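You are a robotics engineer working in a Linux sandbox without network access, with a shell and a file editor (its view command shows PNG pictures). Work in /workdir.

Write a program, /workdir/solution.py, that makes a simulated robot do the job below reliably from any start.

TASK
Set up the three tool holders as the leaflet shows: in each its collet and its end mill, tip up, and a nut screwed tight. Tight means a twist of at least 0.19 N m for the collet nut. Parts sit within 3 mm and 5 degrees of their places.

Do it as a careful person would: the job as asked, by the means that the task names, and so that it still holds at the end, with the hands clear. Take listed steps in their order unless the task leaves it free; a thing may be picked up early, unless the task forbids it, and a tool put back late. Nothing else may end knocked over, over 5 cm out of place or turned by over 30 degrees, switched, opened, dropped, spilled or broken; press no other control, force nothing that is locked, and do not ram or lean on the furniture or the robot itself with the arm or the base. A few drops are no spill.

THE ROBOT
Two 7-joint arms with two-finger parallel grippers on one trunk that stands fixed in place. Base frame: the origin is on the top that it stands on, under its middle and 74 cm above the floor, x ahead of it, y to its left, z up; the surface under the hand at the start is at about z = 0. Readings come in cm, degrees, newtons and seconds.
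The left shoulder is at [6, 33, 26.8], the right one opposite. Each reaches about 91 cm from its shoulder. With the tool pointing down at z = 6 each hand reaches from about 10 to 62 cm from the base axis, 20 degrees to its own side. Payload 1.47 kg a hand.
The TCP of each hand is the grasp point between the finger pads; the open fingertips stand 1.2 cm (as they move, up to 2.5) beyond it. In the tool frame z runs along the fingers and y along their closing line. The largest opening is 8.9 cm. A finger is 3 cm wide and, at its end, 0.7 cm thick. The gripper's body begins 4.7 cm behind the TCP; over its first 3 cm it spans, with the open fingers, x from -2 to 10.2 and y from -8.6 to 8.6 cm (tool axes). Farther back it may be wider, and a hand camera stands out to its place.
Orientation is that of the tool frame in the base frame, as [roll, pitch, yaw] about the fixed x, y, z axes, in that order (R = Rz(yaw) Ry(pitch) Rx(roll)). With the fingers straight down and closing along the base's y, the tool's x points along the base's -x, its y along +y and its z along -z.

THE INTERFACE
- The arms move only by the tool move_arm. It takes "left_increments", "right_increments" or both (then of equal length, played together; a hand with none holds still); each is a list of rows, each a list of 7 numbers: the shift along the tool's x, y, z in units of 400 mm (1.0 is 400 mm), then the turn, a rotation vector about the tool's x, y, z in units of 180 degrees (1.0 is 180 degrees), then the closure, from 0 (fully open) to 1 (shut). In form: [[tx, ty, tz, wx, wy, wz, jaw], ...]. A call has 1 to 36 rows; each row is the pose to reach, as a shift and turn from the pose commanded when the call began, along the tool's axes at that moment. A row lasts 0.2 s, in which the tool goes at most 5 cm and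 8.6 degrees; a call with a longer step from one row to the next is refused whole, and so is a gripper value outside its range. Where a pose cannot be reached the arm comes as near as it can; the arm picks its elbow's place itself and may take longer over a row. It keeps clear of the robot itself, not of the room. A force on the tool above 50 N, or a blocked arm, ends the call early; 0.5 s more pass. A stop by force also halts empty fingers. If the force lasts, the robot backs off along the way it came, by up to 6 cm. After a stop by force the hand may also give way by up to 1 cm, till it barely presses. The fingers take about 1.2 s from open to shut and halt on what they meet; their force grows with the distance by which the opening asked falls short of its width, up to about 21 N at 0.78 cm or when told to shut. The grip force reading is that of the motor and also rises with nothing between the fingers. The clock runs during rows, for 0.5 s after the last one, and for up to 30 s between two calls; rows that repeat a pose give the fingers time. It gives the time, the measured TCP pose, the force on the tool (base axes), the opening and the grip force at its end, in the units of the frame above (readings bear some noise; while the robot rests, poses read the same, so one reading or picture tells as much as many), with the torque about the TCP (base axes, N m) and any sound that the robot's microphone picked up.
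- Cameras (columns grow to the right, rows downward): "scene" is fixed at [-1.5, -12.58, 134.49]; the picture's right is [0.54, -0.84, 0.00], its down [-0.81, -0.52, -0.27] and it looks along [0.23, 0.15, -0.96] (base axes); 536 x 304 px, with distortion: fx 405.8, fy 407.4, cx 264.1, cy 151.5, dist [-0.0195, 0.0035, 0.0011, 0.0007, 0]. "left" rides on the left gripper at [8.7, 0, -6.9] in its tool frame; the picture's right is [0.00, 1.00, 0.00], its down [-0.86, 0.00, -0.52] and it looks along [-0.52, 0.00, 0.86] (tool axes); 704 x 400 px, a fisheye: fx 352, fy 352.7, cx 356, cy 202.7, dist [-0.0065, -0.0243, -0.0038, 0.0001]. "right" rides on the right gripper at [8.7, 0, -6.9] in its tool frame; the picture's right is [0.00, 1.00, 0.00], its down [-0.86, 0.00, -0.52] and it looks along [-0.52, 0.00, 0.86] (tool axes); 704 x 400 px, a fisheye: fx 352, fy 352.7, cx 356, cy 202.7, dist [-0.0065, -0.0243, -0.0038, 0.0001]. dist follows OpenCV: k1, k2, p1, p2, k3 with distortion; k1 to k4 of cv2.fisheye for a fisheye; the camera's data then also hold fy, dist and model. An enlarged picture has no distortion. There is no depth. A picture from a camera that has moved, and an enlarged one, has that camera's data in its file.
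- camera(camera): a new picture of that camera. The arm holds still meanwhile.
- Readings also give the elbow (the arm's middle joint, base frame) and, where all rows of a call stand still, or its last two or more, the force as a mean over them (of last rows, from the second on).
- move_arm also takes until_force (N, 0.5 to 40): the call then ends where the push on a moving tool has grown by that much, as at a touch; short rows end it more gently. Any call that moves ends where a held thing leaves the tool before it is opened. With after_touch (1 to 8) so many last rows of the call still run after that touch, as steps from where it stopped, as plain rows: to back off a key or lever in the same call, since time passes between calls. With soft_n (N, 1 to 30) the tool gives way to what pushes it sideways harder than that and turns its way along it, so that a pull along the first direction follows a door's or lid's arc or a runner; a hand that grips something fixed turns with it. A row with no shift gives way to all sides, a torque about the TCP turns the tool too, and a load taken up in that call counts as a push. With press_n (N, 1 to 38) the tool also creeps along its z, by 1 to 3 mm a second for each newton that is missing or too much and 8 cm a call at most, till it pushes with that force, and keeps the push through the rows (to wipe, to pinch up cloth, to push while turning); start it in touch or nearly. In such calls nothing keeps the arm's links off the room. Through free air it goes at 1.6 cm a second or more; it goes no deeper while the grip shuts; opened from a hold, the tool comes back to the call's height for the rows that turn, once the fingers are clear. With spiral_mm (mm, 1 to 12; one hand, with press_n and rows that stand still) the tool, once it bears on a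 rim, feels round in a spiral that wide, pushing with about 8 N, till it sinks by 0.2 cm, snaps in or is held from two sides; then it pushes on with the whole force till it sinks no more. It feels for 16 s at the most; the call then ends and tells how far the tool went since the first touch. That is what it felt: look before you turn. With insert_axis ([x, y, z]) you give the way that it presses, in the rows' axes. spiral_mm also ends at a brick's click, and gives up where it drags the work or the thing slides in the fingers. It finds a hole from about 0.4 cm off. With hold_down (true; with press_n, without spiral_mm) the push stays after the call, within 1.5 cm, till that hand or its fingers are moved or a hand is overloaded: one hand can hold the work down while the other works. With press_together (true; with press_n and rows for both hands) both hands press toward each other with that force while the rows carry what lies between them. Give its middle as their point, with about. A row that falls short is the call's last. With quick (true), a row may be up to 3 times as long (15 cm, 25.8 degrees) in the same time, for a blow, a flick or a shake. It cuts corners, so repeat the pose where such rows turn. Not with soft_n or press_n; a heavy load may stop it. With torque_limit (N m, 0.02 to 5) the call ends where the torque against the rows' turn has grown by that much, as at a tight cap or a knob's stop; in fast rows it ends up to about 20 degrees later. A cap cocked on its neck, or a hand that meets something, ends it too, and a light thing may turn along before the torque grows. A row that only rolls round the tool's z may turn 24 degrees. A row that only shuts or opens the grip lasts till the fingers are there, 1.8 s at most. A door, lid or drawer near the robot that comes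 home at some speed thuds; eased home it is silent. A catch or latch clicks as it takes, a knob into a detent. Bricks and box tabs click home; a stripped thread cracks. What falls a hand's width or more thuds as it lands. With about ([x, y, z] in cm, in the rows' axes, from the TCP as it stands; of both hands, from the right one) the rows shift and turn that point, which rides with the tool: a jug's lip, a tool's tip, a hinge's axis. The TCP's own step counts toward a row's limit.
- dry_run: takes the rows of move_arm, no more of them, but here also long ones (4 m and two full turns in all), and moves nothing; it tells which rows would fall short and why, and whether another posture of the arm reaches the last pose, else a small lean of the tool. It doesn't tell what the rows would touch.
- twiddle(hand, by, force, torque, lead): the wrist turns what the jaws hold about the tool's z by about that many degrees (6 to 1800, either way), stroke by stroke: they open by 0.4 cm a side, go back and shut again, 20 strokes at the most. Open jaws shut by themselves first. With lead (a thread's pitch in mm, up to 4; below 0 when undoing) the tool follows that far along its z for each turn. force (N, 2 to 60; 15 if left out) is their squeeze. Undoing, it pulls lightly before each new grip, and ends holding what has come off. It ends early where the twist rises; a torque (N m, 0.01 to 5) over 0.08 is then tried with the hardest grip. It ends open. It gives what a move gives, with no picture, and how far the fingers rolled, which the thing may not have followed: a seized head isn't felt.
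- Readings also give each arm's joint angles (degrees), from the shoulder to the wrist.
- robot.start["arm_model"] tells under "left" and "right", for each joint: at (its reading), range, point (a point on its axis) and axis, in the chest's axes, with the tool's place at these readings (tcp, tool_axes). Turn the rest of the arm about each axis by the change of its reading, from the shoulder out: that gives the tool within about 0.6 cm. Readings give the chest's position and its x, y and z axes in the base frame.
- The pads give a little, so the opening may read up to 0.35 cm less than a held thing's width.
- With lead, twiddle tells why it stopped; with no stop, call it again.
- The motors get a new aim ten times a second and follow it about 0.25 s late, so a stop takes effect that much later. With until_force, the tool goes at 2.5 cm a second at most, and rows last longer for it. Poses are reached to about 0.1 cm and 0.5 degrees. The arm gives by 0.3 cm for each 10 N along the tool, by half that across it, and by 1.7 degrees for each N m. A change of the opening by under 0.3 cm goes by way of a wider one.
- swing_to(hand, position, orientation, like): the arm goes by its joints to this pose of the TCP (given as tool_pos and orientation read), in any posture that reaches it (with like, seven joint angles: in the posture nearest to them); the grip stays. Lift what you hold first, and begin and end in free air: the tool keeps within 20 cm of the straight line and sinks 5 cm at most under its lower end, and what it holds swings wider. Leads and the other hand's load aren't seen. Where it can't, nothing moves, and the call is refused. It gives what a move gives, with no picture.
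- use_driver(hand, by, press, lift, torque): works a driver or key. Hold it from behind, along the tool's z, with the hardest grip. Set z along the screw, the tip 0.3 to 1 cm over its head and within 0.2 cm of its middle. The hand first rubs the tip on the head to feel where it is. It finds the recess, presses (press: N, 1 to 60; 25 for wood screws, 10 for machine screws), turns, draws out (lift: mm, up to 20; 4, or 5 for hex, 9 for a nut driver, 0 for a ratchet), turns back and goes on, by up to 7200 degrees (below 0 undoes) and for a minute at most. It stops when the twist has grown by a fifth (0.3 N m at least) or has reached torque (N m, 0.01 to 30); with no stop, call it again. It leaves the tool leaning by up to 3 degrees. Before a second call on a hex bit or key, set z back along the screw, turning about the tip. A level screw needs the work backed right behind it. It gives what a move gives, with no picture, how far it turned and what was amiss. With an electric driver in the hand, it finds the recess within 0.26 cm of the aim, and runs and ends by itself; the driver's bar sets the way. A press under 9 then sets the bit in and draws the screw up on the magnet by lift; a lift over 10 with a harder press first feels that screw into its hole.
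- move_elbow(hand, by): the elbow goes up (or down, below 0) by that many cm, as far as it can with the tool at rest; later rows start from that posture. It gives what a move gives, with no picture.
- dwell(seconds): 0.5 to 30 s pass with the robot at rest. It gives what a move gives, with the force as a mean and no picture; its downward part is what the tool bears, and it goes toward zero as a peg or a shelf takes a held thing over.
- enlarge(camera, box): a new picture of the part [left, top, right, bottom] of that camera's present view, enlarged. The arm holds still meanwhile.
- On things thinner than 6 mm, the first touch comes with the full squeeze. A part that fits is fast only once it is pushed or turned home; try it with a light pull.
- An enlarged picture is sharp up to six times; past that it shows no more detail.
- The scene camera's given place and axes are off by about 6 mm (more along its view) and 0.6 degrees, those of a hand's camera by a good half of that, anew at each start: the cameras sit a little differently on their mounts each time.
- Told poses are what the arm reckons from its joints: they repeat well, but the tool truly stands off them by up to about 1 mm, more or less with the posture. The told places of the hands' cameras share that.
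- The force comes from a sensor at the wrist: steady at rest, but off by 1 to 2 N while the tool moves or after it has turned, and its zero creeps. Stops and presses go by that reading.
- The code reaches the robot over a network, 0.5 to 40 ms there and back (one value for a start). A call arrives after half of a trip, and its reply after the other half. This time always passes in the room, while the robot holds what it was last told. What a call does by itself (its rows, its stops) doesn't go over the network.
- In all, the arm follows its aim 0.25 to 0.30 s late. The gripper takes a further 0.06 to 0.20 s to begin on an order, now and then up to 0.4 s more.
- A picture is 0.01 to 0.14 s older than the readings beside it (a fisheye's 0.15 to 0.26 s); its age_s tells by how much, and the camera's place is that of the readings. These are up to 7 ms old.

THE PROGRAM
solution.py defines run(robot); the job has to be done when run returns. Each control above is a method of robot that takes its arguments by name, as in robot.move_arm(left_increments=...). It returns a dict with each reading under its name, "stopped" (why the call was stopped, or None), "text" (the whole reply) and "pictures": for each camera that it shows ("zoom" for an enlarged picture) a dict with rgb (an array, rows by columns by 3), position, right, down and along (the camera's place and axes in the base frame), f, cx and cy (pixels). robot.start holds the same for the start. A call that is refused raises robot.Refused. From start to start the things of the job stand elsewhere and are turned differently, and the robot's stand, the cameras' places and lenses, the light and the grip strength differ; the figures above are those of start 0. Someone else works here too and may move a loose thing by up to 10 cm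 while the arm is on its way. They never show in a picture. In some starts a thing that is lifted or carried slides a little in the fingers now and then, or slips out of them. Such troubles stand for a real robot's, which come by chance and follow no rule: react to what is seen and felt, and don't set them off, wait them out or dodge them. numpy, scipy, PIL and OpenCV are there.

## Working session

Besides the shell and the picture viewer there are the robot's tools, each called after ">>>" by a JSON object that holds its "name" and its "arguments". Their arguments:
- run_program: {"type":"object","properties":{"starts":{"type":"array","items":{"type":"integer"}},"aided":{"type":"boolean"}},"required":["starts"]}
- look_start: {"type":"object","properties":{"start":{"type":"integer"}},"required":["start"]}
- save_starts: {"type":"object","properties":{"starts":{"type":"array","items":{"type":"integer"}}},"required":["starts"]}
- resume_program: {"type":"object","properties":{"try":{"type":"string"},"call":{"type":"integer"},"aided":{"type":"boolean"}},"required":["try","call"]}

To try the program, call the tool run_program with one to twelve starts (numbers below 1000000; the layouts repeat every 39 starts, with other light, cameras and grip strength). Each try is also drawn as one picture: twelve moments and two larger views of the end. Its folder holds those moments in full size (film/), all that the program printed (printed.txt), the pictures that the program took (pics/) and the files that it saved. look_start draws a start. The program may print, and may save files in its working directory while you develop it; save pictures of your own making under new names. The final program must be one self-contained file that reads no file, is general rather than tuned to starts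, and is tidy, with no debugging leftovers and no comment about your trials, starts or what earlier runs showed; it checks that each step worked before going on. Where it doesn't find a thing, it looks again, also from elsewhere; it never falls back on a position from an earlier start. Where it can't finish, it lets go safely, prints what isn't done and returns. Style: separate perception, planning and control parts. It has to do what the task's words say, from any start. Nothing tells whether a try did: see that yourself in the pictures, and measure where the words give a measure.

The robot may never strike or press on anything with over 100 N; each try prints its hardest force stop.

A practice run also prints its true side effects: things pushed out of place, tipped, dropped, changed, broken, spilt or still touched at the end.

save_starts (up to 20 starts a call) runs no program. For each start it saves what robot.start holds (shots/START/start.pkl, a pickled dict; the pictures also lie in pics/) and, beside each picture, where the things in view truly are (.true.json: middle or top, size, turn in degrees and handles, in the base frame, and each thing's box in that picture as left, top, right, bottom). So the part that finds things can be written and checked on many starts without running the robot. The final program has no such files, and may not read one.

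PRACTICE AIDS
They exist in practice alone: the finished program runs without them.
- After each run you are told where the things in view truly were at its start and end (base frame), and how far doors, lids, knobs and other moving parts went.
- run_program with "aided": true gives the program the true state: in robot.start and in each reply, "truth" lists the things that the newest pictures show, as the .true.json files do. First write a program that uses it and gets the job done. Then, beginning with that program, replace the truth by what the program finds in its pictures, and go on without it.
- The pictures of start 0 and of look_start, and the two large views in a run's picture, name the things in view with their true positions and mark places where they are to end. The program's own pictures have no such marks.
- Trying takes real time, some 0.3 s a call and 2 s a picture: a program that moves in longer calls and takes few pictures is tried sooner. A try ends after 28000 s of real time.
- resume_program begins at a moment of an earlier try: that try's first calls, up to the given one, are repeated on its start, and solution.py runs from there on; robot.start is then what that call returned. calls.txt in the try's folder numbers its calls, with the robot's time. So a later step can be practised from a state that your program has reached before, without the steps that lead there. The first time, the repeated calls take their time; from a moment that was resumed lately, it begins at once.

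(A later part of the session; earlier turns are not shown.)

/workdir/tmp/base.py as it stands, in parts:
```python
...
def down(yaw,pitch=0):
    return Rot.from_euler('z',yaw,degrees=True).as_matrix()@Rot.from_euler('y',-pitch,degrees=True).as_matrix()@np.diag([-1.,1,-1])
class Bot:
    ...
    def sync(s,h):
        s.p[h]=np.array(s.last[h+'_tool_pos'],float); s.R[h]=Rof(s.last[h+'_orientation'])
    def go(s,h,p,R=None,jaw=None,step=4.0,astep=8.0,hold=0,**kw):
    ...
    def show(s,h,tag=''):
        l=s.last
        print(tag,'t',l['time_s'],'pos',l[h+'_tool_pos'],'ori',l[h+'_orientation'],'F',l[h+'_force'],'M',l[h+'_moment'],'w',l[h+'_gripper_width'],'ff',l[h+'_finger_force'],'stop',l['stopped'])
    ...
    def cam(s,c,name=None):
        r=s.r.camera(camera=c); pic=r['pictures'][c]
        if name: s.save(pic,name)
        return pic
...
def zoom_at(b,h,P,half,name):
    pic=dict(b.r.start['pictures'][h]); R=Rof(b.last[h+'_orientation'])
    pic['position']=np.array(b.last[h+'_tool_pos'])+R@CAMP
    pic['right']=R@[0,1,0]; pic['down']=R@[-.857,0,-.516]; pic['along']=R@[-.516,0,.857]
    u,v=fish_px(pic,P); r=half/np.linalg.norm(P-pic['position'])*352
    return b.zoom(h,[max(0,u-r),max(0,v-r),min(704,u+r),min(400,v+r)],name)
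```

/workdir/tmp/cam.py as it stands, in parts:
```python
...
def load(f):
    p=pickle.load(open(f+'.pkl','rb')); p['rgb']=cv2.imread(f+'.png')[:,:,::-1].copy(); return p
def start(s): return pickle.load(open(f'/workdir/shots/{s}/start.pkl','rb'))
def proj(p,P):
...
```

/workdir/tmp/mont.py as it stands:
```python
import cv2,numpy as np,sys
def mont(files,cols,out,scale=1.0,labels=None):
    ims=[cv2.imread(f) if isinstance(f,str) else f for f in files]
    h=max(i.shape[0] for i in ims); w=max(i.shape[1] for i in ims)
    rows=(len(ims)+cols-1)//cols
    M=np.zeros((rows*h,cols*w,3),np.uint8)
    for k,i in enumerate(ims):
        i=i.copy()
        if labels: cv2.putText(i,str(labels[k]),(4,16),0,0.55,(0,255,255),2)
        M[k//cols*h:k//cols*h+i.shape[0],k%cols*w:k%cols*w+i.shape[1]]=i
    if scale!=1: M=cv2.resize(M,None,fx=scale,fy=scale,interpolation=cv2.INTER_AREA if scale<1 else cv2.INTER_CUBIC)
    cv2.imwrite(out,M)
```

>>> {"name": "run_program", "arguments": {"starts": [4]}}

```text
start 4: the program crashed; ended at 9 s after 13 calls; force stops 0; side effects: none; picture: runs/006_start4/film.png
truly, at the start (base frame, cm): setting block middle [27.4, -6.2, 6.7], turned -5.0 degrees; small collet middle [45.3, -3.2, 2.1], turned 160.0 degrees; small end mill middle [28.8, -26.4, 4.6], turned -91.0 degrees; medium collet middle [49.6, -10.1, 2.1], turned -177.0 degrees; medium end mill middle [35.8, -29.5, 5.0], turned -91.0 degrees; large collet middle [17.5, 10.9, 2.1], turned 89.0 degrees; large end mill middle [42.7, -32.5, 5.4], turned -91.0 degrees; collet nut middle [22.7, 31.1, 1.5], turned 142.0 degrees; collet nut middle [34.3, 32.0, 1.1], turned -165.0 degrees; collet nut middle [46.0, 18.1, 1.6], turned 39.0 degrees; leaflet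 middle [63.4, -3.2, 13.3], turned -89.0 degrees; end mill board middle [35.4, -29.4, 1.7], turned -91.0 degrees; blue t-shirt middle [61.9, -44.3, 4.4], its own corners (two of the hem, then the upper outer ends) [[61.8, -32.0, 0.2], [62.6, -46.2, 0.1], [52.3, -34.1, 0.1], [67.6, -37.1, 0.1]], the middle of its top edge [58.5, -57.9, 0.5], 13% lying open; collet board middle [33.5, 20.5, 0.9], turned -90.0 degrees; grey t-shirt middle [61.4, 35.2, 5.4], its own corners (two of the hem, then the upper outer ends) [[58.5, 26.4, 0.2], [60.3, 31.2, 0.1], [67.5, 24.9, 1.7], [65.7, 28.0, 0.5]], the middle of its top edge [61.9, 38.2, 9.8], 10% lying open
truly, at the end (base frame, cm): setting block middle [27.4, -6.2, 6.7], turned -5.0 degrees; small collet middle [45.3, -3.2, 2.1], turned 160.0 degrees; small end mill middle [28.8, -26.4, 4.6], turned -91.0 degrees; medium collet middle [49.6, -10.1, 2.1], turned -177.0 degrees; medium end mill middle [35.8, -29.5, 5.0], turned -91.0 degrees; large collet middle [17.5, 10.9, 2.1], turned 89.0 degrees; large end mill middle [42.7, -32.5, 5.4], turned -91.0 degrees; collet nut middle [22.7, 31.1, 1.5], turned 142.0 degrees; collet nut middle [34.3, 32.0, 1.1], turned -165.0 degrees; collet nut middle [46.0, 18.1, 1.6], turned 39.0 degrees; collet board middle [33.5, 20.5, 0.9], turned -90.0 degrees; end mill board middle [35.4, -29.4, 1.7], turned -91.0 degrees; blue t-shirt middle [61.9, -44.3, 4.4], its own corners (two of the hem, then the upper outer ends) [[61.8, -32.0, 0.2], [62.6, -46.2, 0.1], [52.3, -34.1, 0.1], [67.6, -37.1, 0.1]], the middle of its top edge [58.5, -57.9, 0.5], 13% lying open; grey t-shirt middle [61.4, 35.2, 5.4], its own corners (two of the hem, then the upper outer ends) [[58.5, 26.4, 0.2], [60.3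, 31.2, 0.1], [67.5, 24.9, 1.7], [65.7, 28.0, 0.5]], the middle of its top edge [61.9, 38.2, 9.8], 10% lying open
and 0.0 degrees; another posture of the arm reaches the last pose)
11 -90 0.18 left hand would fall short: row 1 (row 1: joint 2, 7 at its end (1 is at the shoulder); short by 21.8 cm and 0.0 degrees; no clear posture reaches the last pose from here)
dict_keys(['stopped', 'text', 'left hand would fall short', 'pictures'])
24 [35.04, 25.84, 20.42] [180.0, 0.0, 97.4] [-49.7, 118.4, 139.3, 140.3, -70.0, 142.4, -175.3] None 
20 [31.02, 25.33, 20.47] [179.9, -0.1, 97.4] [-57.5, 113.2, 136.2, 146.5, -62.3, 134.2, -172.3] None 
17 [28.09, 24.92, 20.43] [179.8, 0.0, 97.4] [-58.3, 113.0, 137.5, 150.4, -57.7, 132.5, -168.0] None 
14 [25.02, 24.56, 20.45] [179.9, -0.4, 97.4] [-58.7, 112.0, 139.1, 153.8, -52.5, 130.6, -163.4] None 
12 [24.97, 24.48, 20.46] [-179.9, -0.4, 97.4] [-58.7, 111.9, 139.0, 153.8, -52.4, 130.5, -163.3] None 
10 [24.97, 24.48, 20.46] [-179.9, -0.4, 97.4] [-58.7, 111.9, 139.0, 153.8, -52.4, 130.5, -163.3] None 
time_s: 8.8
left_tool_pos: [24.97, 24.48, 20.46]
left_orientation: [-179.9, -0.4, 97.4]
left_force: [0.1, 0.0, -0.3]
left_moment: [-0.03, 0.02, 0.01]
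left_gripper_width: 8.87
left_finger_force: 0.1
left_joint angles: [-58.7, 111.9, 139.0, 153.8, -52.4, 130.5, -163.3]
left_elbow: [23.8, 55.69, 19.49]
left hand out of reach, approached as far as the arm can: row 1 (row 1: the arm would meet the robot's body; short by 2.0 cm and 0.0 degrees)
right_tool_pos: [38.38, -39.76, 31.89]
right_orientation: [179.9, -0.1, -179.9]
right_force: [-0.4, 0.4, 0.1]
right_moment: [-0.06, -0.05, 0.0]
right_gripper_width: 8.87
right_finger_force: 0.1
right_joint angles: [-54.2, -35.4, 31.3, 128.3, 17.7, 83.4, 149.9]
right_elbow: [0.4, -20.61, 53.29]
left joints allow a turn about the tool's z of: [0.0, -10.0]
chest position: [0.01, -0.01, 26.8]
chest axes: [[1.0, 0.0, 0.0], [0.0, 1.0, 0.0], [0.0, 0.0, 1.0]]
Traceback (most recent call last):
  File "solution.py", line 74, in run
    r=robot.swing_to(hand='left',position=[34,20,25],orientation=[180,0,90],like=[30,0,0,130,0,50,-50]); print(time.time()-t,r['text'])
Refused: it found no way there; nothing moved
```

```bash
cd /workdir; cat > tmp/kin.py <<'E'
def rodrigues(axis, angle):
    k=np.array([[0,-axis[2],axis[1]],[axis[2],0,-axis[0]],[-axis[1],axis[0],0]])
    a=np.asarray(angle)[...,None,None]
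    return np.eye(3)+np.sin(a)*k+(1-np.cos(a))*(k@k)
class Chain:
    def __init__(s,start,h):
        m=start['arm_model'][h]; C=np.array(start['chest axes']).T; o=np.array(start['chest position'])
        s.at=np.radians(m['at']); s.lim=np.radians(m['range'])
        s.pt=np.array(m['point'])@C.T+o; s.ax=np.array(m['axis'])@C.T; s.ax/=np.linalg.norm(s.ax,axis=1,keepdims=True)
        s.tcp=C@m['tcp']+o; s.R0=Rot.from_matrix(C@np.array(m['tool_axes']).T).as_matrix()
    def fk(s,q):
        q=np.atleast_2d(q); R=np.broadcast_to(np.eye(3),(len(q),3,3)); t=np.zeros((len(q),3)); pts=[];axs=[]
        for i in range(7):
            p=R@s.pt[i]+t; pts.append(p); axs.append(R@s.ax[i])
            R=R@rodrigues(s.ax[i],q[:,i]-s.at[i]); t=p-R@s.pt[i]
        return R@s.tcp+t,R@s.R0,np.stack(pts,1),np.stack(axs,1)
    def ik(s,p,R,q,n=20,W=np.ones(7)):
        q=np.atleast_2d(q).copy()
        for _ in range(n):
            P,Rr,pts,axs=s.fk(q)
            e=np.concatenate([(p-P)/30,Rot.from_matrix(R@Rr.transpose(0,2,1)).as_rotvec()],1)
            J=np.concatenate([np.cross(axs,P[:,None]-pts)/30,axs],2).transpose(0,2,1)*W
            dq=(J.transpose(0,2,1)@np.linalg.solve(J@J.transpose(0,2,1)+1e-4*np.eye(6),e[...,None]))[...,0]*W
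            q+=dq*np.minimum(1,0.3/(np.abs(dq).max(1,keepdims=True)+1e-9))
        return q,np.linalg.norm(e,axis=1)
E
cat tmp/base.py tmp/kin.py > solution.py; cat >> solution.py <<'E'
def run(robot):
    b=Bot(robot); K={h:Chain(robot.start,h) for h in('left','right')}
    log=[]
    def mv(h,p,R):
        q0=b.last[h+'_joint angles']; p0=b.p[h].copy(); R0=b.R[h].copy()
        q=np.radians(q0); w=Rot.from_matrix(R0.T@R).as_rotvec()
        for k in np.linspace(0,1,30)[1:]:
            q,e=K[h].ik(p0+(np.array(p)-p0)*k,R0@Rot.from_rotvec(w*k).as_matrix(),q,3)
        b.go(h,p,R)
        print(h,p,'pred',np.degrees(q[0]).round(0),'got',b.last[h+'_joint angles'],'fk err',(K[h].fk(np.radians(b.last[h+'_joint angles']))[0][0]-b.last[h+'_tool_pos']).round(2),'pos err',(b.last[h+'_tool_pos']-b.p[h]).round(2))
        log.append((h,q0,p0,R0,p,R,b.last[h+'_joint angles']))
    mv('left',[38,12,28],down(90)); mv('left',[38,12,28],down(150)); mv('left',[30,40,20],down(150))
    mv('left',[48,35,14],down(120)); mv('left',[28,-10,24],down(120)); mv('left',[16,5,22],down(120)); mv('left',[30,28,14],down(90))
    mv('left',[26,33,12],down(90)); mv('left',[22,33,12],down(90)); mv('left',[19,33,12],down(90)); print(b.last['text'][-420:])
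    b.sync('left'); mv('left',[34,25,24],down(90));  mv('left',[38,12,26],down(90))
    # look at the left gripper with the right camera
    mv('right',[38,-28,28],down(-90)); mv('right',[38,-22,26],down(-90,0))
    mv('right',[38,-16,24],down(-60,0)); 
    pickle.dump(log,open('log.pkl','wb'))
    for j in (0,0.55):
        b.go('left',[38,12,26],jaw=j,hold=6); b.show('left')
        b.cam('scene',f'sc{j}')
    mv('right',[38,-20,24],down(0,0)); mv('right',[36,-20,24],down(20,0))
    r=robot.swing_to(hand='right',position=[36,-18,24],orientation=[float(x) for x in Rot.from_matrix(down(90,60)).as_euler('xyz',degrees=True)]); b.last=r; b.sync('right'); print(r['right_joint angles'])
    for k,(yaw,j) in enumerate([(90,0.55),(180,0.55),(180,0)]):
        b.go('left',[38,12,24],down(yaw),jaw=j,hold=6); b.show('left')
        zoom_at(b,'right',np.array([38,12,31.]),15,f'grip{k}')
E
```

```text
(no output)
```

>>> {"name": "run_program", "arguments": {"starts": [0]}}

```text
start 0: the program ran to its end; ended at 52 s after 28 calls; force stops 0; side effects: none; picture: runs/007_start0/film.png
truly, at the start (base frame, cm): setting block middle [32.1, 5.6, 6.7], turned 18.0 degrees; small collet middle [48.0, 22.3, 2.1], turned 167.0 degrees; small end mill middle [26.9, -16.5, 4.6], turned -90.0 degrees; medium collet middle [34.4, 42.8, 2.1], turned -142.0 degrees; medium end mill middle [33.9, -19.5, 5.0], turned -90.0 degrees; large collet middle [18.7, 38.4, 2.1], turned -27.0 degrees; large end mill middle [40.9, -22.5, 5.4], turned -90.0 degrees; collet nut middle [46.0, 41.8, 1.1], turned -174.0 degrees; collet nut middle [19.4, 26.5, 1.1], turned 114.0 degrees; collet nut middle [41.8, 29.6, 2.0], turned -177.0 degrees; end mill board middle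 [33.5, -19.5, 1.7], turned -90.0 degrees; leaflet middle [65.0, 11.8, 13.3], turned -87.0 degrees; collet board middle [33.5, 30.5, 0.9], turned -90.0 degrees; blue t-shirt middle [61.9, -34.3, 4.4], its own corners (two of the hem, then the upper outer ends) [[61.8, -22.0, 0.2], [62.6, -36.2, 0.1], [52.3, -24.1, 0.1], [67.6, -27.1, 0.1]], the middle of its top edge [58.5, -47.9, 0.5], 13% lying open; window housing middle [54.5, -10.5, 73.6], turned -90.0 degrees
truly, at the end (base frame, cm): setting block middle [32.1, 5.6, 6.7], turned 18.0 degrees; small collet middle [48.0, 22.3, 2.1], turned 167.0 degrees; small end mill middle [26.9, -16.5, 4.6], turned -90.0 degrees; medium collet middle [34.4, 42.8, 2.1], turned -142.0 degrees; medium end mill middle [33.9, -19.5, 5.0], turned -90.0 degrees; large collet middle [18.7, 38.4, 2.1], turned -27.0 degrees; large end mill middle [40.9, -22.5, 5.4], turned -90.0 degrees; collet nut middle [46.0, 41.8, 1.1], turned -174.0 degrees; collet nut middle [19.4, 26.5, 1.1], turned 114.0 degrees; collet nut middle [41.8, 29.6, 2.0], turned -177.0 degrees; end mill board middle [33.5, -19.5, 1.7], turned -90.0 degrees; collet board middle [33.5, 30.5, 0.9], turned -90.0 degrees; leaflet middle [65.0, 11.8, 13.3], turned -87.0 degrees; blue t-shirt middle [61.9, -34.3, 4.4], its own corners (two of the hem, then the upper outer ends) [[61.8, -22.0, 0.2], [62.6, -36.2, 0.1], [52.3, -24.1, 0.1], [67.6, -27.1, 0.1]], the middle of its top edge [58.5, -47.9, 0.5], 13% lying open; grey t-shirt middle [61.4, 45.2, 5.4], its own corners (two of the hem, then the upper outer ends) [[58.5, 36.4, 0.2], [60.3, 41.2, 0.1], [67.5, 34.9, 1.7], [65.7, 38.0, 0.5]], the middle of its top edge [61.9, 48.2, 9.8], 10% lying open
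2.8] fk err [-0.04  0.03 -0.03] pos err [ 0.11 -0.02  0.02]
left [19, 33, 12] pred [ 14. -93. -19. 185. -19.  88. -74.] got [20.2, -79.2, -26.5, 181.1, -26.5, 78.3, -69.1] fk err [-0.01  0.05 -0.  ] pos err [ 2.61 -0.01  0.  ]
]
right_orientation: [-179.9, -0.1, 180.0]
right_force: [0.0, 0.2, 0.3]
right_moment: [-0.05, 0.0, -0.01]
right_gripper_width: 8.88
right_finger_force: 0.0
right_joint angles: [77.8, -36.2, -45.6, 124.6, -25.2, 83.3, -138.5]
right_elbow: [6.6, -47.81, 52.6]
left joints allow a turn about the tool's z of: [60.0, -240.0]
chest position: [-0.0, 0.01, 26.79]
chest axes: [[1.0, 0.0, 0.0], [0.0, 1.0, 0.0], [0.0, 0.0, 1.0]]
left [34, 25, 24] pred [ 42. -40. -22. 147. -14.  71. -60.] got [41.6, -39.3, -21.1, 146.7, -14.0, 71.4, -60.8] fk err [-0.01  0.05 -0.05] pos err [ 0.   -0.05 -0.01]
left [38, 12, 26] pred [ 50. -19. -15. 130.  -5.  68. -52.] got [49.4, -18.5, -14.4, 129.8, -4.9, 68.3, -52.8] fk err [-0.01  0.04 -0.01] pos err [ 0.    0.04 -0.01]
right [38, -28, 28] pred [ 50. -37. -32. 136. -19.  78. -62.] got [48.5, -36.7, -30.9, 135.9, -18.4, 77.2, -62.7] fk err [0.04 0.05 0.02] pos err [-0.06 -0.03 -0.02]
right [38, -22, 26] pred [ 53. -31. -28. 137. -15.  72. -57.] got [53.5, -31.2, -28.6, 136.8, -15.3, 71.9, -56.6] fk err [-0.02  0.04 -0.01] pos err [-0.03  0.02 -0.02]
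right [38, -16, 24] pred [ 64. -25. -32. 136. -14.  67. -80.] got [63.2, -25.0, -31.1, 135.6, -13.7, 66.9, -80.0] fk err [0.04 0.03 0.02] pos err [-0.03 -0.04 -0.05]
 t 32.2 pos [38.0, 12.02, 25.98] ori [-180.0, 0.1, -90.3] F [-0.3, 0.0, 0.0] M [-0.04, -0.07, 0.02] w 8.88 ff 0.1 stop None
 t 35.0 pos [38.04, 11.97, 25.99] ori [180.0, 0.1, -90.4] F [-0.2, -0.3, -0.1] M [0.01, -0.07, 0.01] w 4.03 ff 0.1 stop None
right [38, -20, 24] pred [  72.  -35.  -42.  138.  -24.   71. -136.] got [72.3, -35.1, -42.5, 138.0, -24.0, 70.9, -136.7] fk err [ 0.01  0.02 -0.02] pos err [-0.04 -0.05 -0.07]
right [36, -20, 24] pred [  75.  -41.  -42.  140.  -27.   74. -151.] got [75.8, -41.1, -42.7, 140.4, -27.7, 74.3, -151.1] fk err [ 0.01 -0.03 -0.02] pos err [-0.08 -0.02  0.  ]
[-17.0, -24.5, 6.8, 152.6, 62.1, 81.0, 50.9]
 t 45.0 pos [37.99, 12.0, 23.99] ori [180.0, 0.1, -90.4] F [-0.1, -0.3, 0.2] M [0.0, -0.05, 0.02] w 4.03 ff 0.0 stop None
 t 49.2 pos [38.03, 11.97, 23.98] ori [180.0, 0.1, -0.2] F [-0.2, -0.2, -0.2] M [-0.02, -0.09, 0.02] w 4.03 ff 0.1 stop None
 t 52.0 pos [38.03, 11.97, 23.98] ori [180.0, 0.1, -0.2] F [-0.3, -0.4, -0.2] M [0.0, -0.09, 0.02] w 8.88 ff 0.2 stop None
```

```bash
cd /workdir; d=runs/007_start0; head -9 $d/printed.txt; python3 - <<'E'
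import sys; sys.path.insert(0,'tmp')
from cam import *; from mont import mont
ims=[]
for k in range(3):
    p=load(f'runs/007_start0/grip{k}'); im=p['rgb'][:,:,::-1]
    # rectify onto the plane y=12
    s=24; X,Z=np.meshgrid(np.arange(-12,12,1/s),np.arange(24,-4,-1/s))
    P=np.stack([38+X,np.full_like(X,12),24+Z],-1); uv=proj(p,P).astype(np.float32)
    o=cv2.remap(im,uv[...,0],uv[...,1],cv2.INTER_CUBIC); o=(255*(o/255.)**0.6).astype(np.uint8)
    for x in range(-12,13,2):
        cv2.line(o,((x+12)*s,0),((x+12)*s,2000),(0,200,0) if x else (0,0,255),1); cv2.putText(o,str(x),((x+12)*s+2,660),0,.4,(255,0,0))
    for z in range(-4,25,2):
        cv2.line(o,(0,(24-z)*s),(2000,(24-z)*s),(0,200,0) if z else (0,0,255),1); cv2.putText(o,str(z),(2,(24-z)*s-2),0,.4,(255,0,0))
    ims.append(o); print(p['position'])
mont(ims,3,'tmp/a.png')
E
```

```text
left [38, 12, 28] pred [ 24. -19.   8. 127.   3.  71. -59.] got [24.3, -18.5, 8.0, 126.9, 2.7, 71.5, -59.1] fk err [-0.03 -0.02 -0.06] pos err [-0.01 -0.06  0.05]
left [38, 12, 28] pred [ 16. -19.  15. 127.   5.  72.  -1.] got [15.9, -19.0, 15.2, 126.8, 5.2, 71.7, -1.4] fk err [-0.03 -0.    0.01] pos err [ 0.05 -0.02  0.  ]
left [30, 40, 20] pred [ -0. -47. -14. 158. -11.  68. -36.] got [-0.2, -46.4, -14.4, 158.3, -11.0, 67.7, -36.3] fk err [-0.    0.02 -0.02] pos err [ 0.01  0.01 -0.03]
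left [48, 35, 14] pred [ 15.  -2. -18. 135.  -1.  47. -62.] got [15.6, -2.2, -18.1, 135.0, -1.3, 47.2, -61.8] fk err [-0.02  0.01 -0.01] pos err [ 0.07  0.   -0.06]
left [28, -10, 24] pred [ 43.   2.  20. 112.  -1.  65.   4.] got [41.5, 2.5, 21.9, 112.2, -1.0, 65.6, 3.7] fk err [ 0.   -0.    0.03] pos err [-0.06 -0.08 -0.03]
left [16, 5, 22] pred [ 48. -37.  20. 149.  13.  67.  -1.] got [48.7, -36.7, 18.8, 149.1, 12.2, 66.3, -0.9] fk err [ 0.03 -0.02  0.02] pos err [ 0.01  0.06 -0.06]
left [30, 28, 14] pred [ 32. -44. -22. 166. -18.  57. -64.] got [31.6, -43.8, -21.3, 166.3, -17.4, 56.7, -64.2] fk err [-0.02  0.01 -0.04] pos err [0.07 0.02 0.09]
left [26, 33, 12] pred [ 21. -58. -25. 175. -24.  62. -72.] got [20.7, -57.9, -25.3, 175.3, -24.0, 62.1, -71.4] fk err [-0.02  0.04 -0.02] pos err [ 0.04 -0.1   0.  ]
left [22, 33, 12] pred [ 17. -76. -22. 181. -22.  75. -73.] got [16.7, -75.9, -22.0, 181.1, -22.2, 74.7, -72.8] fk err [-0.04  0.03 -0.03] pos err [ 0.11 -0.02  0.02]
[ 35.97 -28.28  19.97]
[ 35.97 -28.28  19.97]
[ 35.97 -28.28  19.97]
```

View /workdir/tmp/a.png

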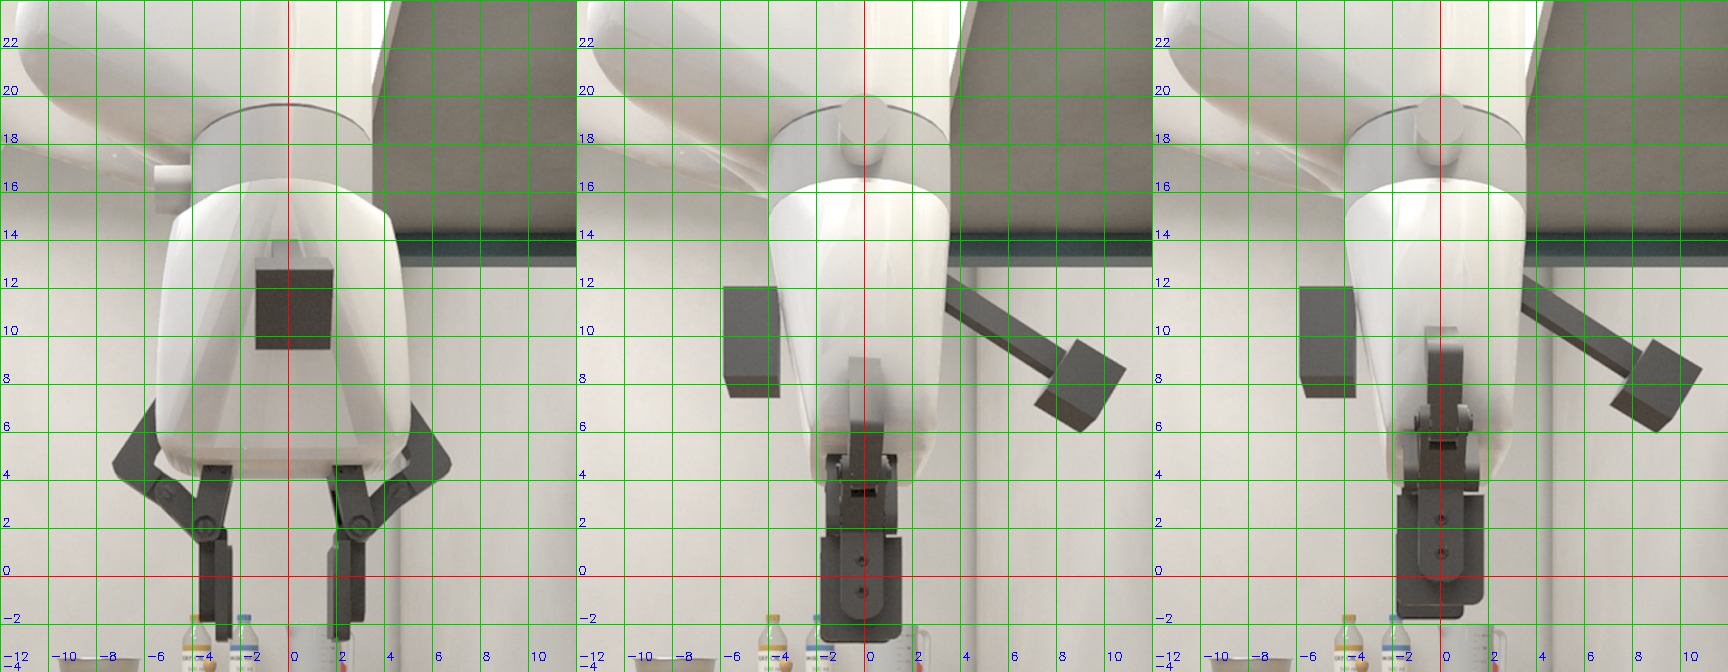

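```bash
cd /workdir; python3 - <<'E'
import sys; sys.path.insert(0,'tmp')
from cam import *
from scipy.spatial.transform import Rotation as Rot
A=[];P=[]
for s in range(40):
    d=start(s)
    for h in('left','right'):
        p=d['pictures'][h]; R=Rot.from_euler('xyz',d[h+'_orientation'],degrees=True).as_matrix()
        A.append(R.T@np.stack([p['right'],p['down'],p['along']],1)); P.append(R.T@(p['position']-d[h+'_tool_pos']))
        if s<4: print(p['f'],p['fy'],p['cx'],p['cy'],p['dist'])
print(np.mean(A,0).round(4),np.std(A,0).round(4)); print(np.mean(P,0),np.std(P,0))
# unwrap views: side-on rectification through the axis plane
from mont import mont
ims=[]
for f,c,z0,z1,w in (('hold4',[41.3,4.9],6,14.5,4.25),('col1',[34.4,42.8],-0.5,4.5,2.5),('nut1',[46,41.8],-2,4,3)):
    p=load('runs/005_start0/'+f); print(f,p['f'],p['position'],p['rgb'].shape)
for f in ('hold4','col1','nut1'):
    im=cv2.rotate(cv2.imread(f'runs/005_start0/{f}.png'),cv2.ROTATE_180)
E
cat > tmp/measure.py <<'E'
import sys; sys.path.insert(0,'/workdir/tmp')
from cam import *
from scipy.ndimage import map_coordinates, gaussian_filter
from scipy.optimize import minimize
def tensor(rgb,sig):
    im=np.log(rgb.astype(np.float32)+12); im=cv2.GaussianBlur(im,(0,0),sig)
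    gx=cv2.Sobel(im,-1,1,0,scale=1/8); gy=cv2.Sobel(im,-1,0,1,scale=1/8)
    return (gx*gx).sum(2),(gx*gy).sum(2),(gy*gy).sum(2)
def hough(p,c,rs,zs,sig=0.8,phis=np.radians(np.arange(0,360,4))):
    xx,xy,yy=tensor(p['rgb'],sig); out=np.zeros((len(zs),len(rs)))
    e=np.stack([np.cos(phis),np.sin(phis),0*phis],1); t=np.stack([-np.sin(phis),np.cos(phis),0*phis],1)
    for i,z in enumerate(zs):
        P=np.array([c[0],c[1],z])+rs[:,None,None]*e; u=proj(p,P); d=proj(p,P+0.01*t)-u; d/=np.linalg.norm(d,axis=-1,keepdims=True)
        g=[map_coordinates(a,[u[...,1],u[...,0]],order=1) for a in(xx,xy,yy)]
        nn=g[0]*d[...,1]**2-2*g[1]*d[...,0]*d[...,1]+g[2]*d[...,0]**2; tt=g[0]+g[2]-nn
        out[i]=(np.maximum(nn-tt,0)**0.25).mean(1)
    return out
E
```

```text
352.0 352.7 356.0 202.7 [-0.0065 -0.0243 -0.0038  0.0001]
352.0 352.7 356.0 202.7 [-0.0065 -0.0243 -0.0038  0.0001]
352.0 352.7 356.0 202.7 [-0.0065 -0.0243 -0.0038  0.0001]
352.0 352.7 356.0 202.7 [-0.0065 -0.0243 -0.0038  0.0001]
352.0 352.7 356.0 202.7 [-0.0065 -0.0243 -0.0038  0.0001]
352.0 352.7 356.0 202.7 [-0.0065 -0.0243 -0.0038  0.0001]
352.0 352.7 356.0 202.7 [-0.0065 -0.0243 -0.0038  0.0001]
352.0 352.7 356.0 202.7 [-0.0065 -0.0243 -0.0038  0.0001]
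[[ 1.00e-04 -8.56e-01 -5.17e-01]
 [ 1.00e+00  1.00e-04  1.00e-04]
 [-1.00e-04 -5.17e-01  8.56e-01]] [[0.0011 0.0005 0.0009]
 [0.     0.001  0.001 ]
 [0.0009 0.0009 0.0005]]
[ 8.66570015e+00 -6.61881938e-03 -6.88539807e+00] [0.06135519 0.0537343  0.03809341]
hold4 791.4 [30.34  4.99 19.61] (704, 704, 3)
col1 1179.4 [23.49 42.85  8.59] (704, 704, 3)
nut1 1176.8 [35.09 41.89  7.72] (704, 704, 3)
```

```bash
cd /workdir; python3 - <<'E'
import sys,re; sys.path.insert(0,'tmp')
from cam import *
from scipy.spatial.transform import Rotation as Rot
L=[l for l in open('runs/005_start0/printed.txt') if l.startswith(' t ')]
names=['top_z']+[f'hold{i}' for i in range(6)]+['col0','col1','col2','nut0','nut1','mill0','millb0','mill1','millb1','mill2','millb2','back0z','back1z']
M=np.array([[0,-.856,-.517],[1,0,0],[0,-.517,.856]])
for n,l in zip(names,L):
    pos=eval(re.search(r'pos (\[.*?\])',l)[1]); o=eval(re.search(r'ori (\[.*?\])',l)[1])
    p=load('runs/005_start0/'+n); R=Rot.from_euler('xyz',o,degrees=True).as_matrix()
    d=R.T@(p['position']-pos)
    print(n,d.round(2),'world diff',(R@(d-[8.67,0,-6.89])).round(2),Rot.from_matrix(R.T@np.stack([p['right'],p['down'],p['along']],1)@M.T).as_rotvec(degrees=True).round(2),p['age_s'])
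for s in (0,39,1,2):
  d=start(s)
  for h in('left','right'):
    p=d['pictures'][h]; R=Rot.from_euler('xyz',d[h+'_orientation'],degrees=True).as_matrix(); print(s,h,(R.T@(p['position']-d[h+'_tool_pos'])).round(2))
E
```

```text
top_z [ 8.61  0.   -6.89] world diff [ 0.06  0.   -0.02] [ 0.02  0.01 -0.02] 0.232
hold0 [ 8.59  0.03 -6.83] world diff [ 0.08  0.03 -0.05] [-0.07  0.03 -0.05] 0.232
hold1 [ 8.62 -0.05 -6.86] world diff [ 0.07  0.02 -0.03] [-0.03  0.03 -0.06] 0.221
hold2 [ 8.69 -0.09 -6.84] world diff [ 0.09  0.03 -0.05] [-0.07 -0.03 -0.  ] 0.22
hold3 [ 8.69 -0.   -6.85] world diff [ 0.02  0.   -0.04] [ 0.05 -0.02 -0.04] 0.209
hold4 [ 8.63  0.   -6.85] world diff [ 0.06  0.   -0.01] [-0.03  0.05 -0.08] 0.203
hold5 [ 8.59  0.01 -6.93] world diff [0.09 0.01 0.01] [ 0.06 -0.01 -0.  ] 0.206
col0 [ 8.59  0.01 -6.89] world diff [0.08 0.01 0.  ] [ 0.04  0.03 -0.03] 0.232
col1 [ 8.62  0.   -6.85] world diff [ 0.07  0.   -0.  ] [-0.1   0.04 -0.06] 0.229
col2 [ 8.68 -0.06 -6.9 ] world diff [ 0.06 -0.01  0.01] [ 0.01 -0.07 -0.01] 0.228
nut0 [ 8.61  0.05 -6.87] world diff [ 0.06  0.05 -0.02] [ 0.03 -0.02 -0.04] 0.22
nut1 [ 8.67 -0.   -6.86] world diff [ 0.02 -0.   -0.02] [-0.07  0.05 -0.07] 0.217
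mill0 [ 8.6   0.01 -6.9 ] world diff [-0.01  0.07  0.01] [-0.05 -0.01 -0.03] 0.204
millb0 [ 8.61  0.04 -6.89] world diff [-0.04  0.06  0.01] [-0.03  0.06 -0.09] 0.194
mill1 [ 8.6  -0.   -6.92] world diff [ 0.    0.07 -0.01] [-0.08  0.01 -0.01] 0.225
millb1 [ 8.61  0.03 -6.91] world diff [-0.03  0.06  0.02] [-0.03  0.08 -0.  ] 0.215
mill2 [ 8.57  0.04 -6.94] world diff [-0.03  0.11 -0.03] [-0.02 -0.01 -0.05] 0.213
millb2 [ 8.57  0.04 -6.95] world diff [-0.03  0.12  0.02] [-0.03  0.05 -0.05] 0.221
back0z [ 8.58  0.03 -6.98] world diff [-0.03  0.13  0.  ] [ 0.05  0.01 -0.08] 0.211
back1z [ 8.6   0.02 -6.96] world diff [-0.02  0.1   0.  ] [-0.   -0.01 -0.07] 0.197
0 left [ 8.59  0.01 -6.86]
0 right [ 8.7   0.08 -6.89]
39 left [ 8.62 -0.   -6.86]
39 right [ 8.76  0.07 -6.84]
1 left [ 8.63 -0.01 -6.9 ]
1 right [ 8.63  0.06 -6.92]
2 left [ 8.63 -0.04 -6.88]
2 right [ 8.63  0.09 -6.87]
```

```bash
cd /workdir; mkdir -p src; cat > src/a_geo.py <<'E'
import math
from dataclasses import dataclass, field, replace

import cv2
import numpy as np
from scipy.spatial.transform import Rotation

# ======================================================================================
# Geometry (centimetres; base frame unless a name says otherwise)
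# ======================================================================================

UP = np.array([0.0, 0.0, 1.0])


def unit(v):
    v = np.asarray(v, float)
    return v / np.maximum(np.linalg.norm(v, axis=-1, keepdims=True), 1e-12)


def turn(rotation_vector):
    return Rotation.from_rotvec(rotation_vector).as_matrix()


def heading(degrees):
    """The level unit vector with this bearing."""
    return np.array([math.cos(math.radians(degrees)), math.sin(math.radians(degrees)), 0.0])


def bearing(v):
    return math.degrees(math.atan2(v[1], v[0]))


def angle_between(a, b):
    return math.degrees(math.acos(np.clip(unit(a) @ unit(b), -1.0, 1.0)))


def shortest_turn(a, b):
    """The smallest rotation that takes direction a to direction b."""
    normal = np.cross(unit(a), unit(b))
    if np.linalg.norm(normal) < 1e-9:
        normal = np.cross(a, [0.6, 0.64, 0.48])
    return turn(unit(normal) * math.radians(angle_between(a, b)))


@dataclass(frozen=True)
class Pose:
    """A rigid frame. A round part has its origin in the middle of its foot, z along its axis."""
    p: np.ndarray
    R: np.ndarray = field(default_factory=lambda: np.eye(3))

    @staticmethod
    def along(origin, axis):
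        return Pose(np.asarray(origin, float), shortest_turn(UP, axis))

    @property
    def axis(self):
        return self.R[:, 2]

    @property
    def tilt(self):
        return angle_between(self.axis, UP)

    def __mul__(self, other):
        return Pose(self.p + self.R @ other.p, self.R @ other.R)

    def inverse(self):
        return Pose(-self.R.T @ self.p, self.R.T)

    def apply(self, points):
        return np.asarray(points, float) @ self.R.T + self.p

    def at(self, height):
        """The point that far along the frame's z."""
        return self.p + height * self.axis

    def shifted(self, by):
        return Pose(self.p + by, self.R)

    def nudged(self, change):
        """Shifted by change[:3] and turned by change[3:], both in the frame's own axes."""
        return self * Pose(np.asarray(change[:3], float), turn(change[3:6]))

    def change_to(self, other):
        """The change for which nudged gives the other pose."""
        step = self.inverse() * other
        return np.r_[step.p, Rotation.from_matrix(step.R).as_rotvec()]
E
cat > src/c_fit.py <<'E'


# ======================================================================================
# Perception: fitting round parts to the edges in enlarged pictures
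# ======================================================================================

class View:
    """An enlarged (pinhole) picture, with the camera's frame as told and as calibrated."""

    def __init__(self, picture, mount_error=np.zeros(6), jaw_width=None):
        self.rgb = np.asarray(picture["rgb"], np.float32)
        self.f = float(picture["f"])
        self.centre = np.array([picture["cx"], picture["cy"]], float) - PIXEL_ORIGIN
        axes = np.stack([picture["right"], picture["down"], picture["along"]], 1)
        self.told = Pose(np.array(picture["position"], float), Rotation.from_matrix(axes).as_matrix())
        self.camera = self.told.nudged(mount_error)
        self.tool = self.told * CAMERA_MOUNT.inverse()
        self.jaw_width = jaw_width
        self.smooth = cv2.GaussianBlur(self.rgb, (0, 0), 0.8)
        self._directions = {}

    def project(self, points, camera=None):
        local = (camera or self.camera).inverse().apply(points)
        return self.centre + self.f * local[..., :2] / np.maximum(local[..., 2:], 1e-3)

    def on_plane(self, pixels, z):
        """Where the rays through these pixels meet the level plane at height z."""
        rays = (np.asarray(pixels, float) - self.centre) / self.f
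        rays = np.concatenate([rays, np.ones(rays.shape[:-1] + (1,))], -1) @ self.camera.R.T
        return self.camera.p + rays * (z - self.camera.p[2]) / np.minimum(rays[..., 2:], -1e-3)

    def scale(self, point):
        """Pixels for each centimetre at that point."""
        return self.f / max((point - self.camera.p) @ self.camera.axis, 1.0)

    def shows(self, points, border=3):
        """Which points are in the picture and not behind the hand's own fingers."""
        pixels = self.project(points)
        seen = ((pixels > border) & (pixels < np.array(self.rgb.shape[1::-1]) - border)).all(-1)
        if self.jaw_width is not None:
            to_tool = self.tool.inverse()
            eye = to_tool.apply(self.camera.p)
            with np.errstate(divide="ignore", invalid="ignore"):
                inverse_ray = 1.0 / (to_tool.apply(points) - eye)
                for low, high in finger_boxes(self.jaw_width):
                    a, b = (low - 0.06 - eye) * inverse_ray, (high + 0.06 - eye) * inverse_ray
                    enter, leave = np.minimum(a, b).max(-1), np.maximum(a, b).min(-1)
                    seen &= ~((enter < leave) & (enter < 1.0) & (leave > 0.0))
        return seen

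    def colours(self, pixels, image=None):
        pixels = np.asarray(pixels, np.float32)
        flat = pixels.reshape(-1, 1, 2) if pixels.ndim < 3 else pixels
        image = self.smooth if image is None else image
        values = cv2.remap(image, flat, None, cv2.INTER_LINEAR, borderMode=cv2.BORDER_REPLICATE)
        return values.reshape(pixels.shape[:-1] + image.shape[2:])

    def directions(self, blur):
        """At each pixel, cosine and sine of twice the edge normal's angle, fading where no edge is."""
        if blur not in self._directions:
            image = cv2.GaussianBlur(np.log(self.rgb + 25.0), (0, 0), max(0.9, blur / 2))
            gx, gy = (cv2.Sobel(image, -1, *order, scale=0.125) for order in ((1, 0), (0, 1)))
            xx, yy, xy = (gx * gx).sum(2), (gy * gy).sum(2), (gx * gy).sum(2)
            floor = (0.03 / max(0.9, blur / 2)) ** 2
            field_ = np.dstack([xx - yy, 2 * xy]) / (xx + yy + floor)[..., None]
            self._directions[blur] = cv2.GaussianBlur(field_, (0, 0), blur * 0.7)
        return self._directions[blur]


class Shape:
    """A body of revolution: its section as (radius, height) corners, and the edges that show."""

    def __init__(self, section, rings, sides, radius=None):
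        self.rings, self.sides = rings, sides
        section = np.array(section, float)
        self.radius, self.low, self.height = section[:, 0].max(), section[:, 1].min(), section[:, 1].max()
        cells = np.zeros((int((self.height - self.low) * 50) + 9, int(self.radius * 50) + 9), np.uint8)
        cv2.fillPoly(cells, [np.round((section - [0, self.low]) * 50 + 4).astype(np.int32)], 1)
        if section[:, 0].min() == 0:
            cells[:, :4] = cells[:, 4:5]
        self._solid = cv2.erode(cells, np.ones((3, 3), np.uint8)) > 0

    def hides(self, points, eye):
        """Which points (in the shape's frame) the body itself hides from the eye."""
        reach = math.hypot(2 * self.radius, self.height - self.low)
        steps = np.linspace(0.04, 1.0, 40) ** 2 * reach + 0.02
        probe = points[:, None] + unit(eye - points)[:, None] * steps[:, None]
        row = np.clip(np.round((probe[..., 2] - self.low) * 50 + 4), 0, self._solid.shape[0] - 1)
        column = np.clip(np.round(np.hypot(probe[..., 0], probe[..., 1]) * 50 + 4), 0, self._solid.shape[1] - 1)
        return self._solid[row.astype(int), column.astype(int)].any(1)

    def edges(self, eye, spacing):
        """Points and tangents (in the shape's frame) of the edges seen from the eye."""
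        points, tangents = [], []
        for r, z in self.rings:
            count = max(16, int(2 * math.pi * r / spacing))
            c, s = np.cos(np.arange(count) * 2 * math.pi / count), np.sin(np.arange(count) * 2 * math.pi / count)
            points.append(np.stack([r * c, r * s, np.full(count, z)], 1))
            tangents.append(np.stack([-s, c, 0 * c], 1))
        distance, facing = math.hypot(eye[0], eye[1]), math.atan2(eye[1], eye[0])
        for (r0, z0), (r1, z1) in self.sides:
            cosine = (r0 + (r1 - r0) / (z1 - z0) * (eye[2] - z0)) / max(distance, 1e-6)
            if abs(cosine) < 0.97:
                count = max(2, int(abs(z1 - z0) / spacing))
                for phi in (facing + math.acos(cosine), facing - math.acos(cosine)):
                    a, b = (np.array([r * math.cos(phi), r * math.sin(phi), z]) for r, z in ((r0, z0), (r1, z1)))
                    points.append(a + (b - a) * ((np.arange(count) + 0.5) / count)[:, None])
                    tangents.append(np.tile(unit(b - a), (count, 1)))
        points, tangents = np.concatenate(points), np.concatenate(tangents)
        seen = ~self.hides(points, eye)
        return points[seen], tangents[seen]


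def edge_samples(view, camera, shape, pose, spacing, in_front=()):
    """The shape's visible edge points: in its own frame, as pixels, and their normals in the picture."""
    local, tangents = shape.edges(pose.inverse().apply(camera.p), spacing)
    points = pose.apply(local)
    seen = view.shows(points)
    for other, where in in_front:
        if other is not shape:
            seen &= ~other.hides(where.inverse().apply(points), where.inverse().apply(camera.p))
    local, points, tangents = local[seen], points[seen], tangents[seen] @ pose.R.T
    pixels = view.project(points, camera)
    along = unit(view.project(points + 0.01 * tangents, camera) - pixels)
    return local, pixels, along[:, ::-1] * [1, -1]


def edge_offsets(view, pixels, normals, reach):
    """Signed distance along each normal to the likeliest edge within reach pixels; NaN where none is."""
    steps = np.arange(-math.ceil(reach) - 2, math.ceil(reach) + 3, dtype=float)
    line = pixels[:, None] + steps[:, None] * normals[:, None]
    aside = 1.5 * (normals[:, ::-1] * [1, -1])[:, None]
    profile = sum(view.colours(line + k * aside) for k in (-1, 0, 1)) / 3
    slope = np.linalg.norm(profile[:, 2:] - profile[:, :-2], axis=2) / 2
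    left, middle, right = slope[:, :-2], slope[:, 1:-1], slope[:, 2:]
    contrast = middle / (profile[:, 2:-2].mean(2) + 40.0)
    peak = (middle >= left) & (middle > right) & (contrast > 0.014)
    worth = np.where(peak, np.minimum(contrast, 0.06) * np.exp(-(steps[2:-2] / reach) ** 2), 0.0)
    rows, best = np.arange(len(pixels)), worth.argmax(1)
    a, b, c = left[rows, best], middle[rows, best], right[rows, best]
    offsets = steps[2:-2][best] + 0.5 * (a - c) / np.minimum(a - 2 * b + c, -1e-6)
    return np.where(worth[rows, best] > 0, offsets, np.nan)


def search_shifts(views, shape, pose, shifts, blur_cm, in_front=()):
    """How well the shape lies on edges for each shift of the pose (1 is everywhere, 0 is chance)."""
    total, count = np.zeros(len(shifts)), 0
    for view in views:
        local, _, normals = edge_samples(view, view.camera, shape, pose, 0.3, in_front)
        if len(local) > 8:
            blur = float(2 ** round(math.log2(max(1.0, blur_cm * view.scale(pose.p)))))
            wanted = np.stack([normals[:, 0] ** 2 - normals[:, 1] ** 2, 2 * normals.prod(1)], 1)
            found = view.colours(view.project(pose.apply(local) + shifts[:, None]), view.directions(blur))
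            total += (found * wanted).sum((1, 2))
            count += len(local)
    return total / max(count, 1)


def fit_edges(layout, leeway, reaches=(8, 5, 3, 2, 2), spacing=0.12, in_front=()):
    """Fit the numbers x (expected near 0, within leeway) so that what layout(x) lists lies on edges.

    layout(x) lists (view, camera, shape, pose). Returns x and the share of edge points that found an edge.
    """
    leeway = np.asarray(leeway, float)
    x, support = np.zeros(len(leeway)), 0.0
    for reach in reaches:
        now = layout(x)
        varied = [layout(x + 1e-4 * step) for step in np.eye(len(x))]
        slopes, offsets = [], []
        for k, (view, camera, shape, pose) in enumerate(now):
            local, pixels, normals = edge_samples(view, camera, shape, pose, spacing, in_front)
            if len(local):
                offsets.append(edge_offsets(view, pixels, normals, reach))
                moved = [view.project(other[k][3].apply(local), other[k][1]) for other in varied]
                slopes.append(np.stack([((m - pixels) * normals).sum(1) / 1e-4 for m in moved], 1))
        if not offsets:
            return x, 0.0
        slopes, offsets = np.concatenate(slopes), np.concatenate(offsets)
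        found = np.isfinite(offsets)
        slopes, offsets, step = slopes[found], offsets[found], np.zeros(len(x))
        for softness in np.geomspace(reach, max(0.6, reach / 4), 5):
            weights = 0.1 / (1 + ((offsets - slopes @ step) / softness) ** 2) ** 2
            normal = slopes.T @ (slopes * weights[:, None]) + np.diag(leeway ** -2)
            step = np.linalg.solve(normal, slopes.T @ (weights * offsets) - x / leeway ** 2)
        x = x + step
        support = float((np.abs(offsets - slopes @ step) < 1.2).sum() / max(len(found), 20))
    return x, support
E
cat > src/b_dims.py <<'E'


# ======================================================================================
# What is known beforehand: the hand and the parts
# ======================================================================================

PIXEL_ORIGIN = np.array([0.0, 0.0])
CAMERA_MOUNT = Pose(np.array([8.666, 0.0, -6.885]),
                    Rotation.from_matrix([[0, -0.856, -0.517], [1, 0, 0], [0, -0.517, 0.856]]).as_matrix())
FULL_OPENING = 8.88


def fingertip(width):
    """How far the fingertips stand beyond the TCP; they ride on a 5.5 cm parallel linkage."""
    return math.sqrt(5.5 ** 2 - (width / 2 - 0.893) ** 2) - 3.0


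def finger_boxes(width):
    """Pads, their backs and the knuckles, as (low, high) corners in the tool frame."""
    tip, boxes = fingertip(width), []
    for half, inner, outer, back, front in ((1.6, 0.0, 0.7, 4.0, 0.0), (0.9, 0.7, 1.35, 4.2, 0.7),
                                            (1.5, 0.5, 2.1, 5.6, 4.0)):
        for side in (-1, 1):
            y = sorted([side * (width / 2 + inner), side * (width / 2 + outer)])
            boxes.append((np.array([-half, y[0], tip - back]), np.array([half, y[1], tip - front])))
    return boxes
E
cat > tmp/lib.py <<'E'
import glob,sys,pickle,os
_src=''.join(open(f).read() for f in sorted(glob.glob('/workdir/src/*.py')))
open('/workdir/tmp/_all.py','w').write(_src)
exec(compile(_src,'/workdir/tmp/_all.py','exec'))
sys.path.insert(0,'/workdir/tmp')
from cam import load,start
from mont import mont
def draw(view,items,flip=True):
    im=np.ascontiguousarray(view.rgb[:,:,::-1].clip(0,255).astype(np.uint8))
    for shape,pose in items:
        l,px,n=edge_samples(view,view.camera,shape,pose,0.12,items)
        if not len(l): continue
        o=edge_offsets(view,px,n,2)
        for p,k in zip(px,o): cv2.circle(im,(int(p[0]*16),int(p[1]*16)),20,(0,255,0) if abs(k)<1.2 else (0,0,255),-1,cv2.LINE_AA,4)
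    return cv2.rotate(im,cv2.ROTATE_180) if flip else im
def grid(r,step):
    g=np.arange(-r,r+1e-6,step); return np.array([[x,y,0] for x in g for y in g])
E
cat > tmp/t1.py <<'E'
exec(open('/workdir/tmp/lib.py').read())
import measure
V=[View(load(f'runs/005_start0/hold{i}')) for i in range(6)]
H=Shape([(0,0),(3.15,0),(3.15,2),(2,2),(2,6),(1.6,6),(1.6,3),(0,3)],[(1.9,6),(1.6,5.9)],[((2,4.2),(2,5.9))])
P=[]
for v in V:
    g=grid(1.5,.05); p=Pose(np.array([41.3,4.9,7.3])); s=search_shifts([v],H,p,g,0.04); p=p.shifted(g[s.argmax()]); P.append(p); print(p.p,s.max())
mont([draw(v,[(H,p)]) for v,p in zip(V,P)],3,'tmp/a.png',.7)
E
python3 tmp/t1.py
```

```text
[41.05  4.7   7.3 ] 0.4425652800569941
[41.1   4.25  7.3 ] 0.45749457730188087
[41.5  4.   7.3] 0.4731039357350054
[41.75  4.45  7.3 ] 0.5403637238486343
[40.15  4.6   7.3 ] 0.27447607681941166
[40.85  4.8   7.3 ] 0.5479319263738552
```

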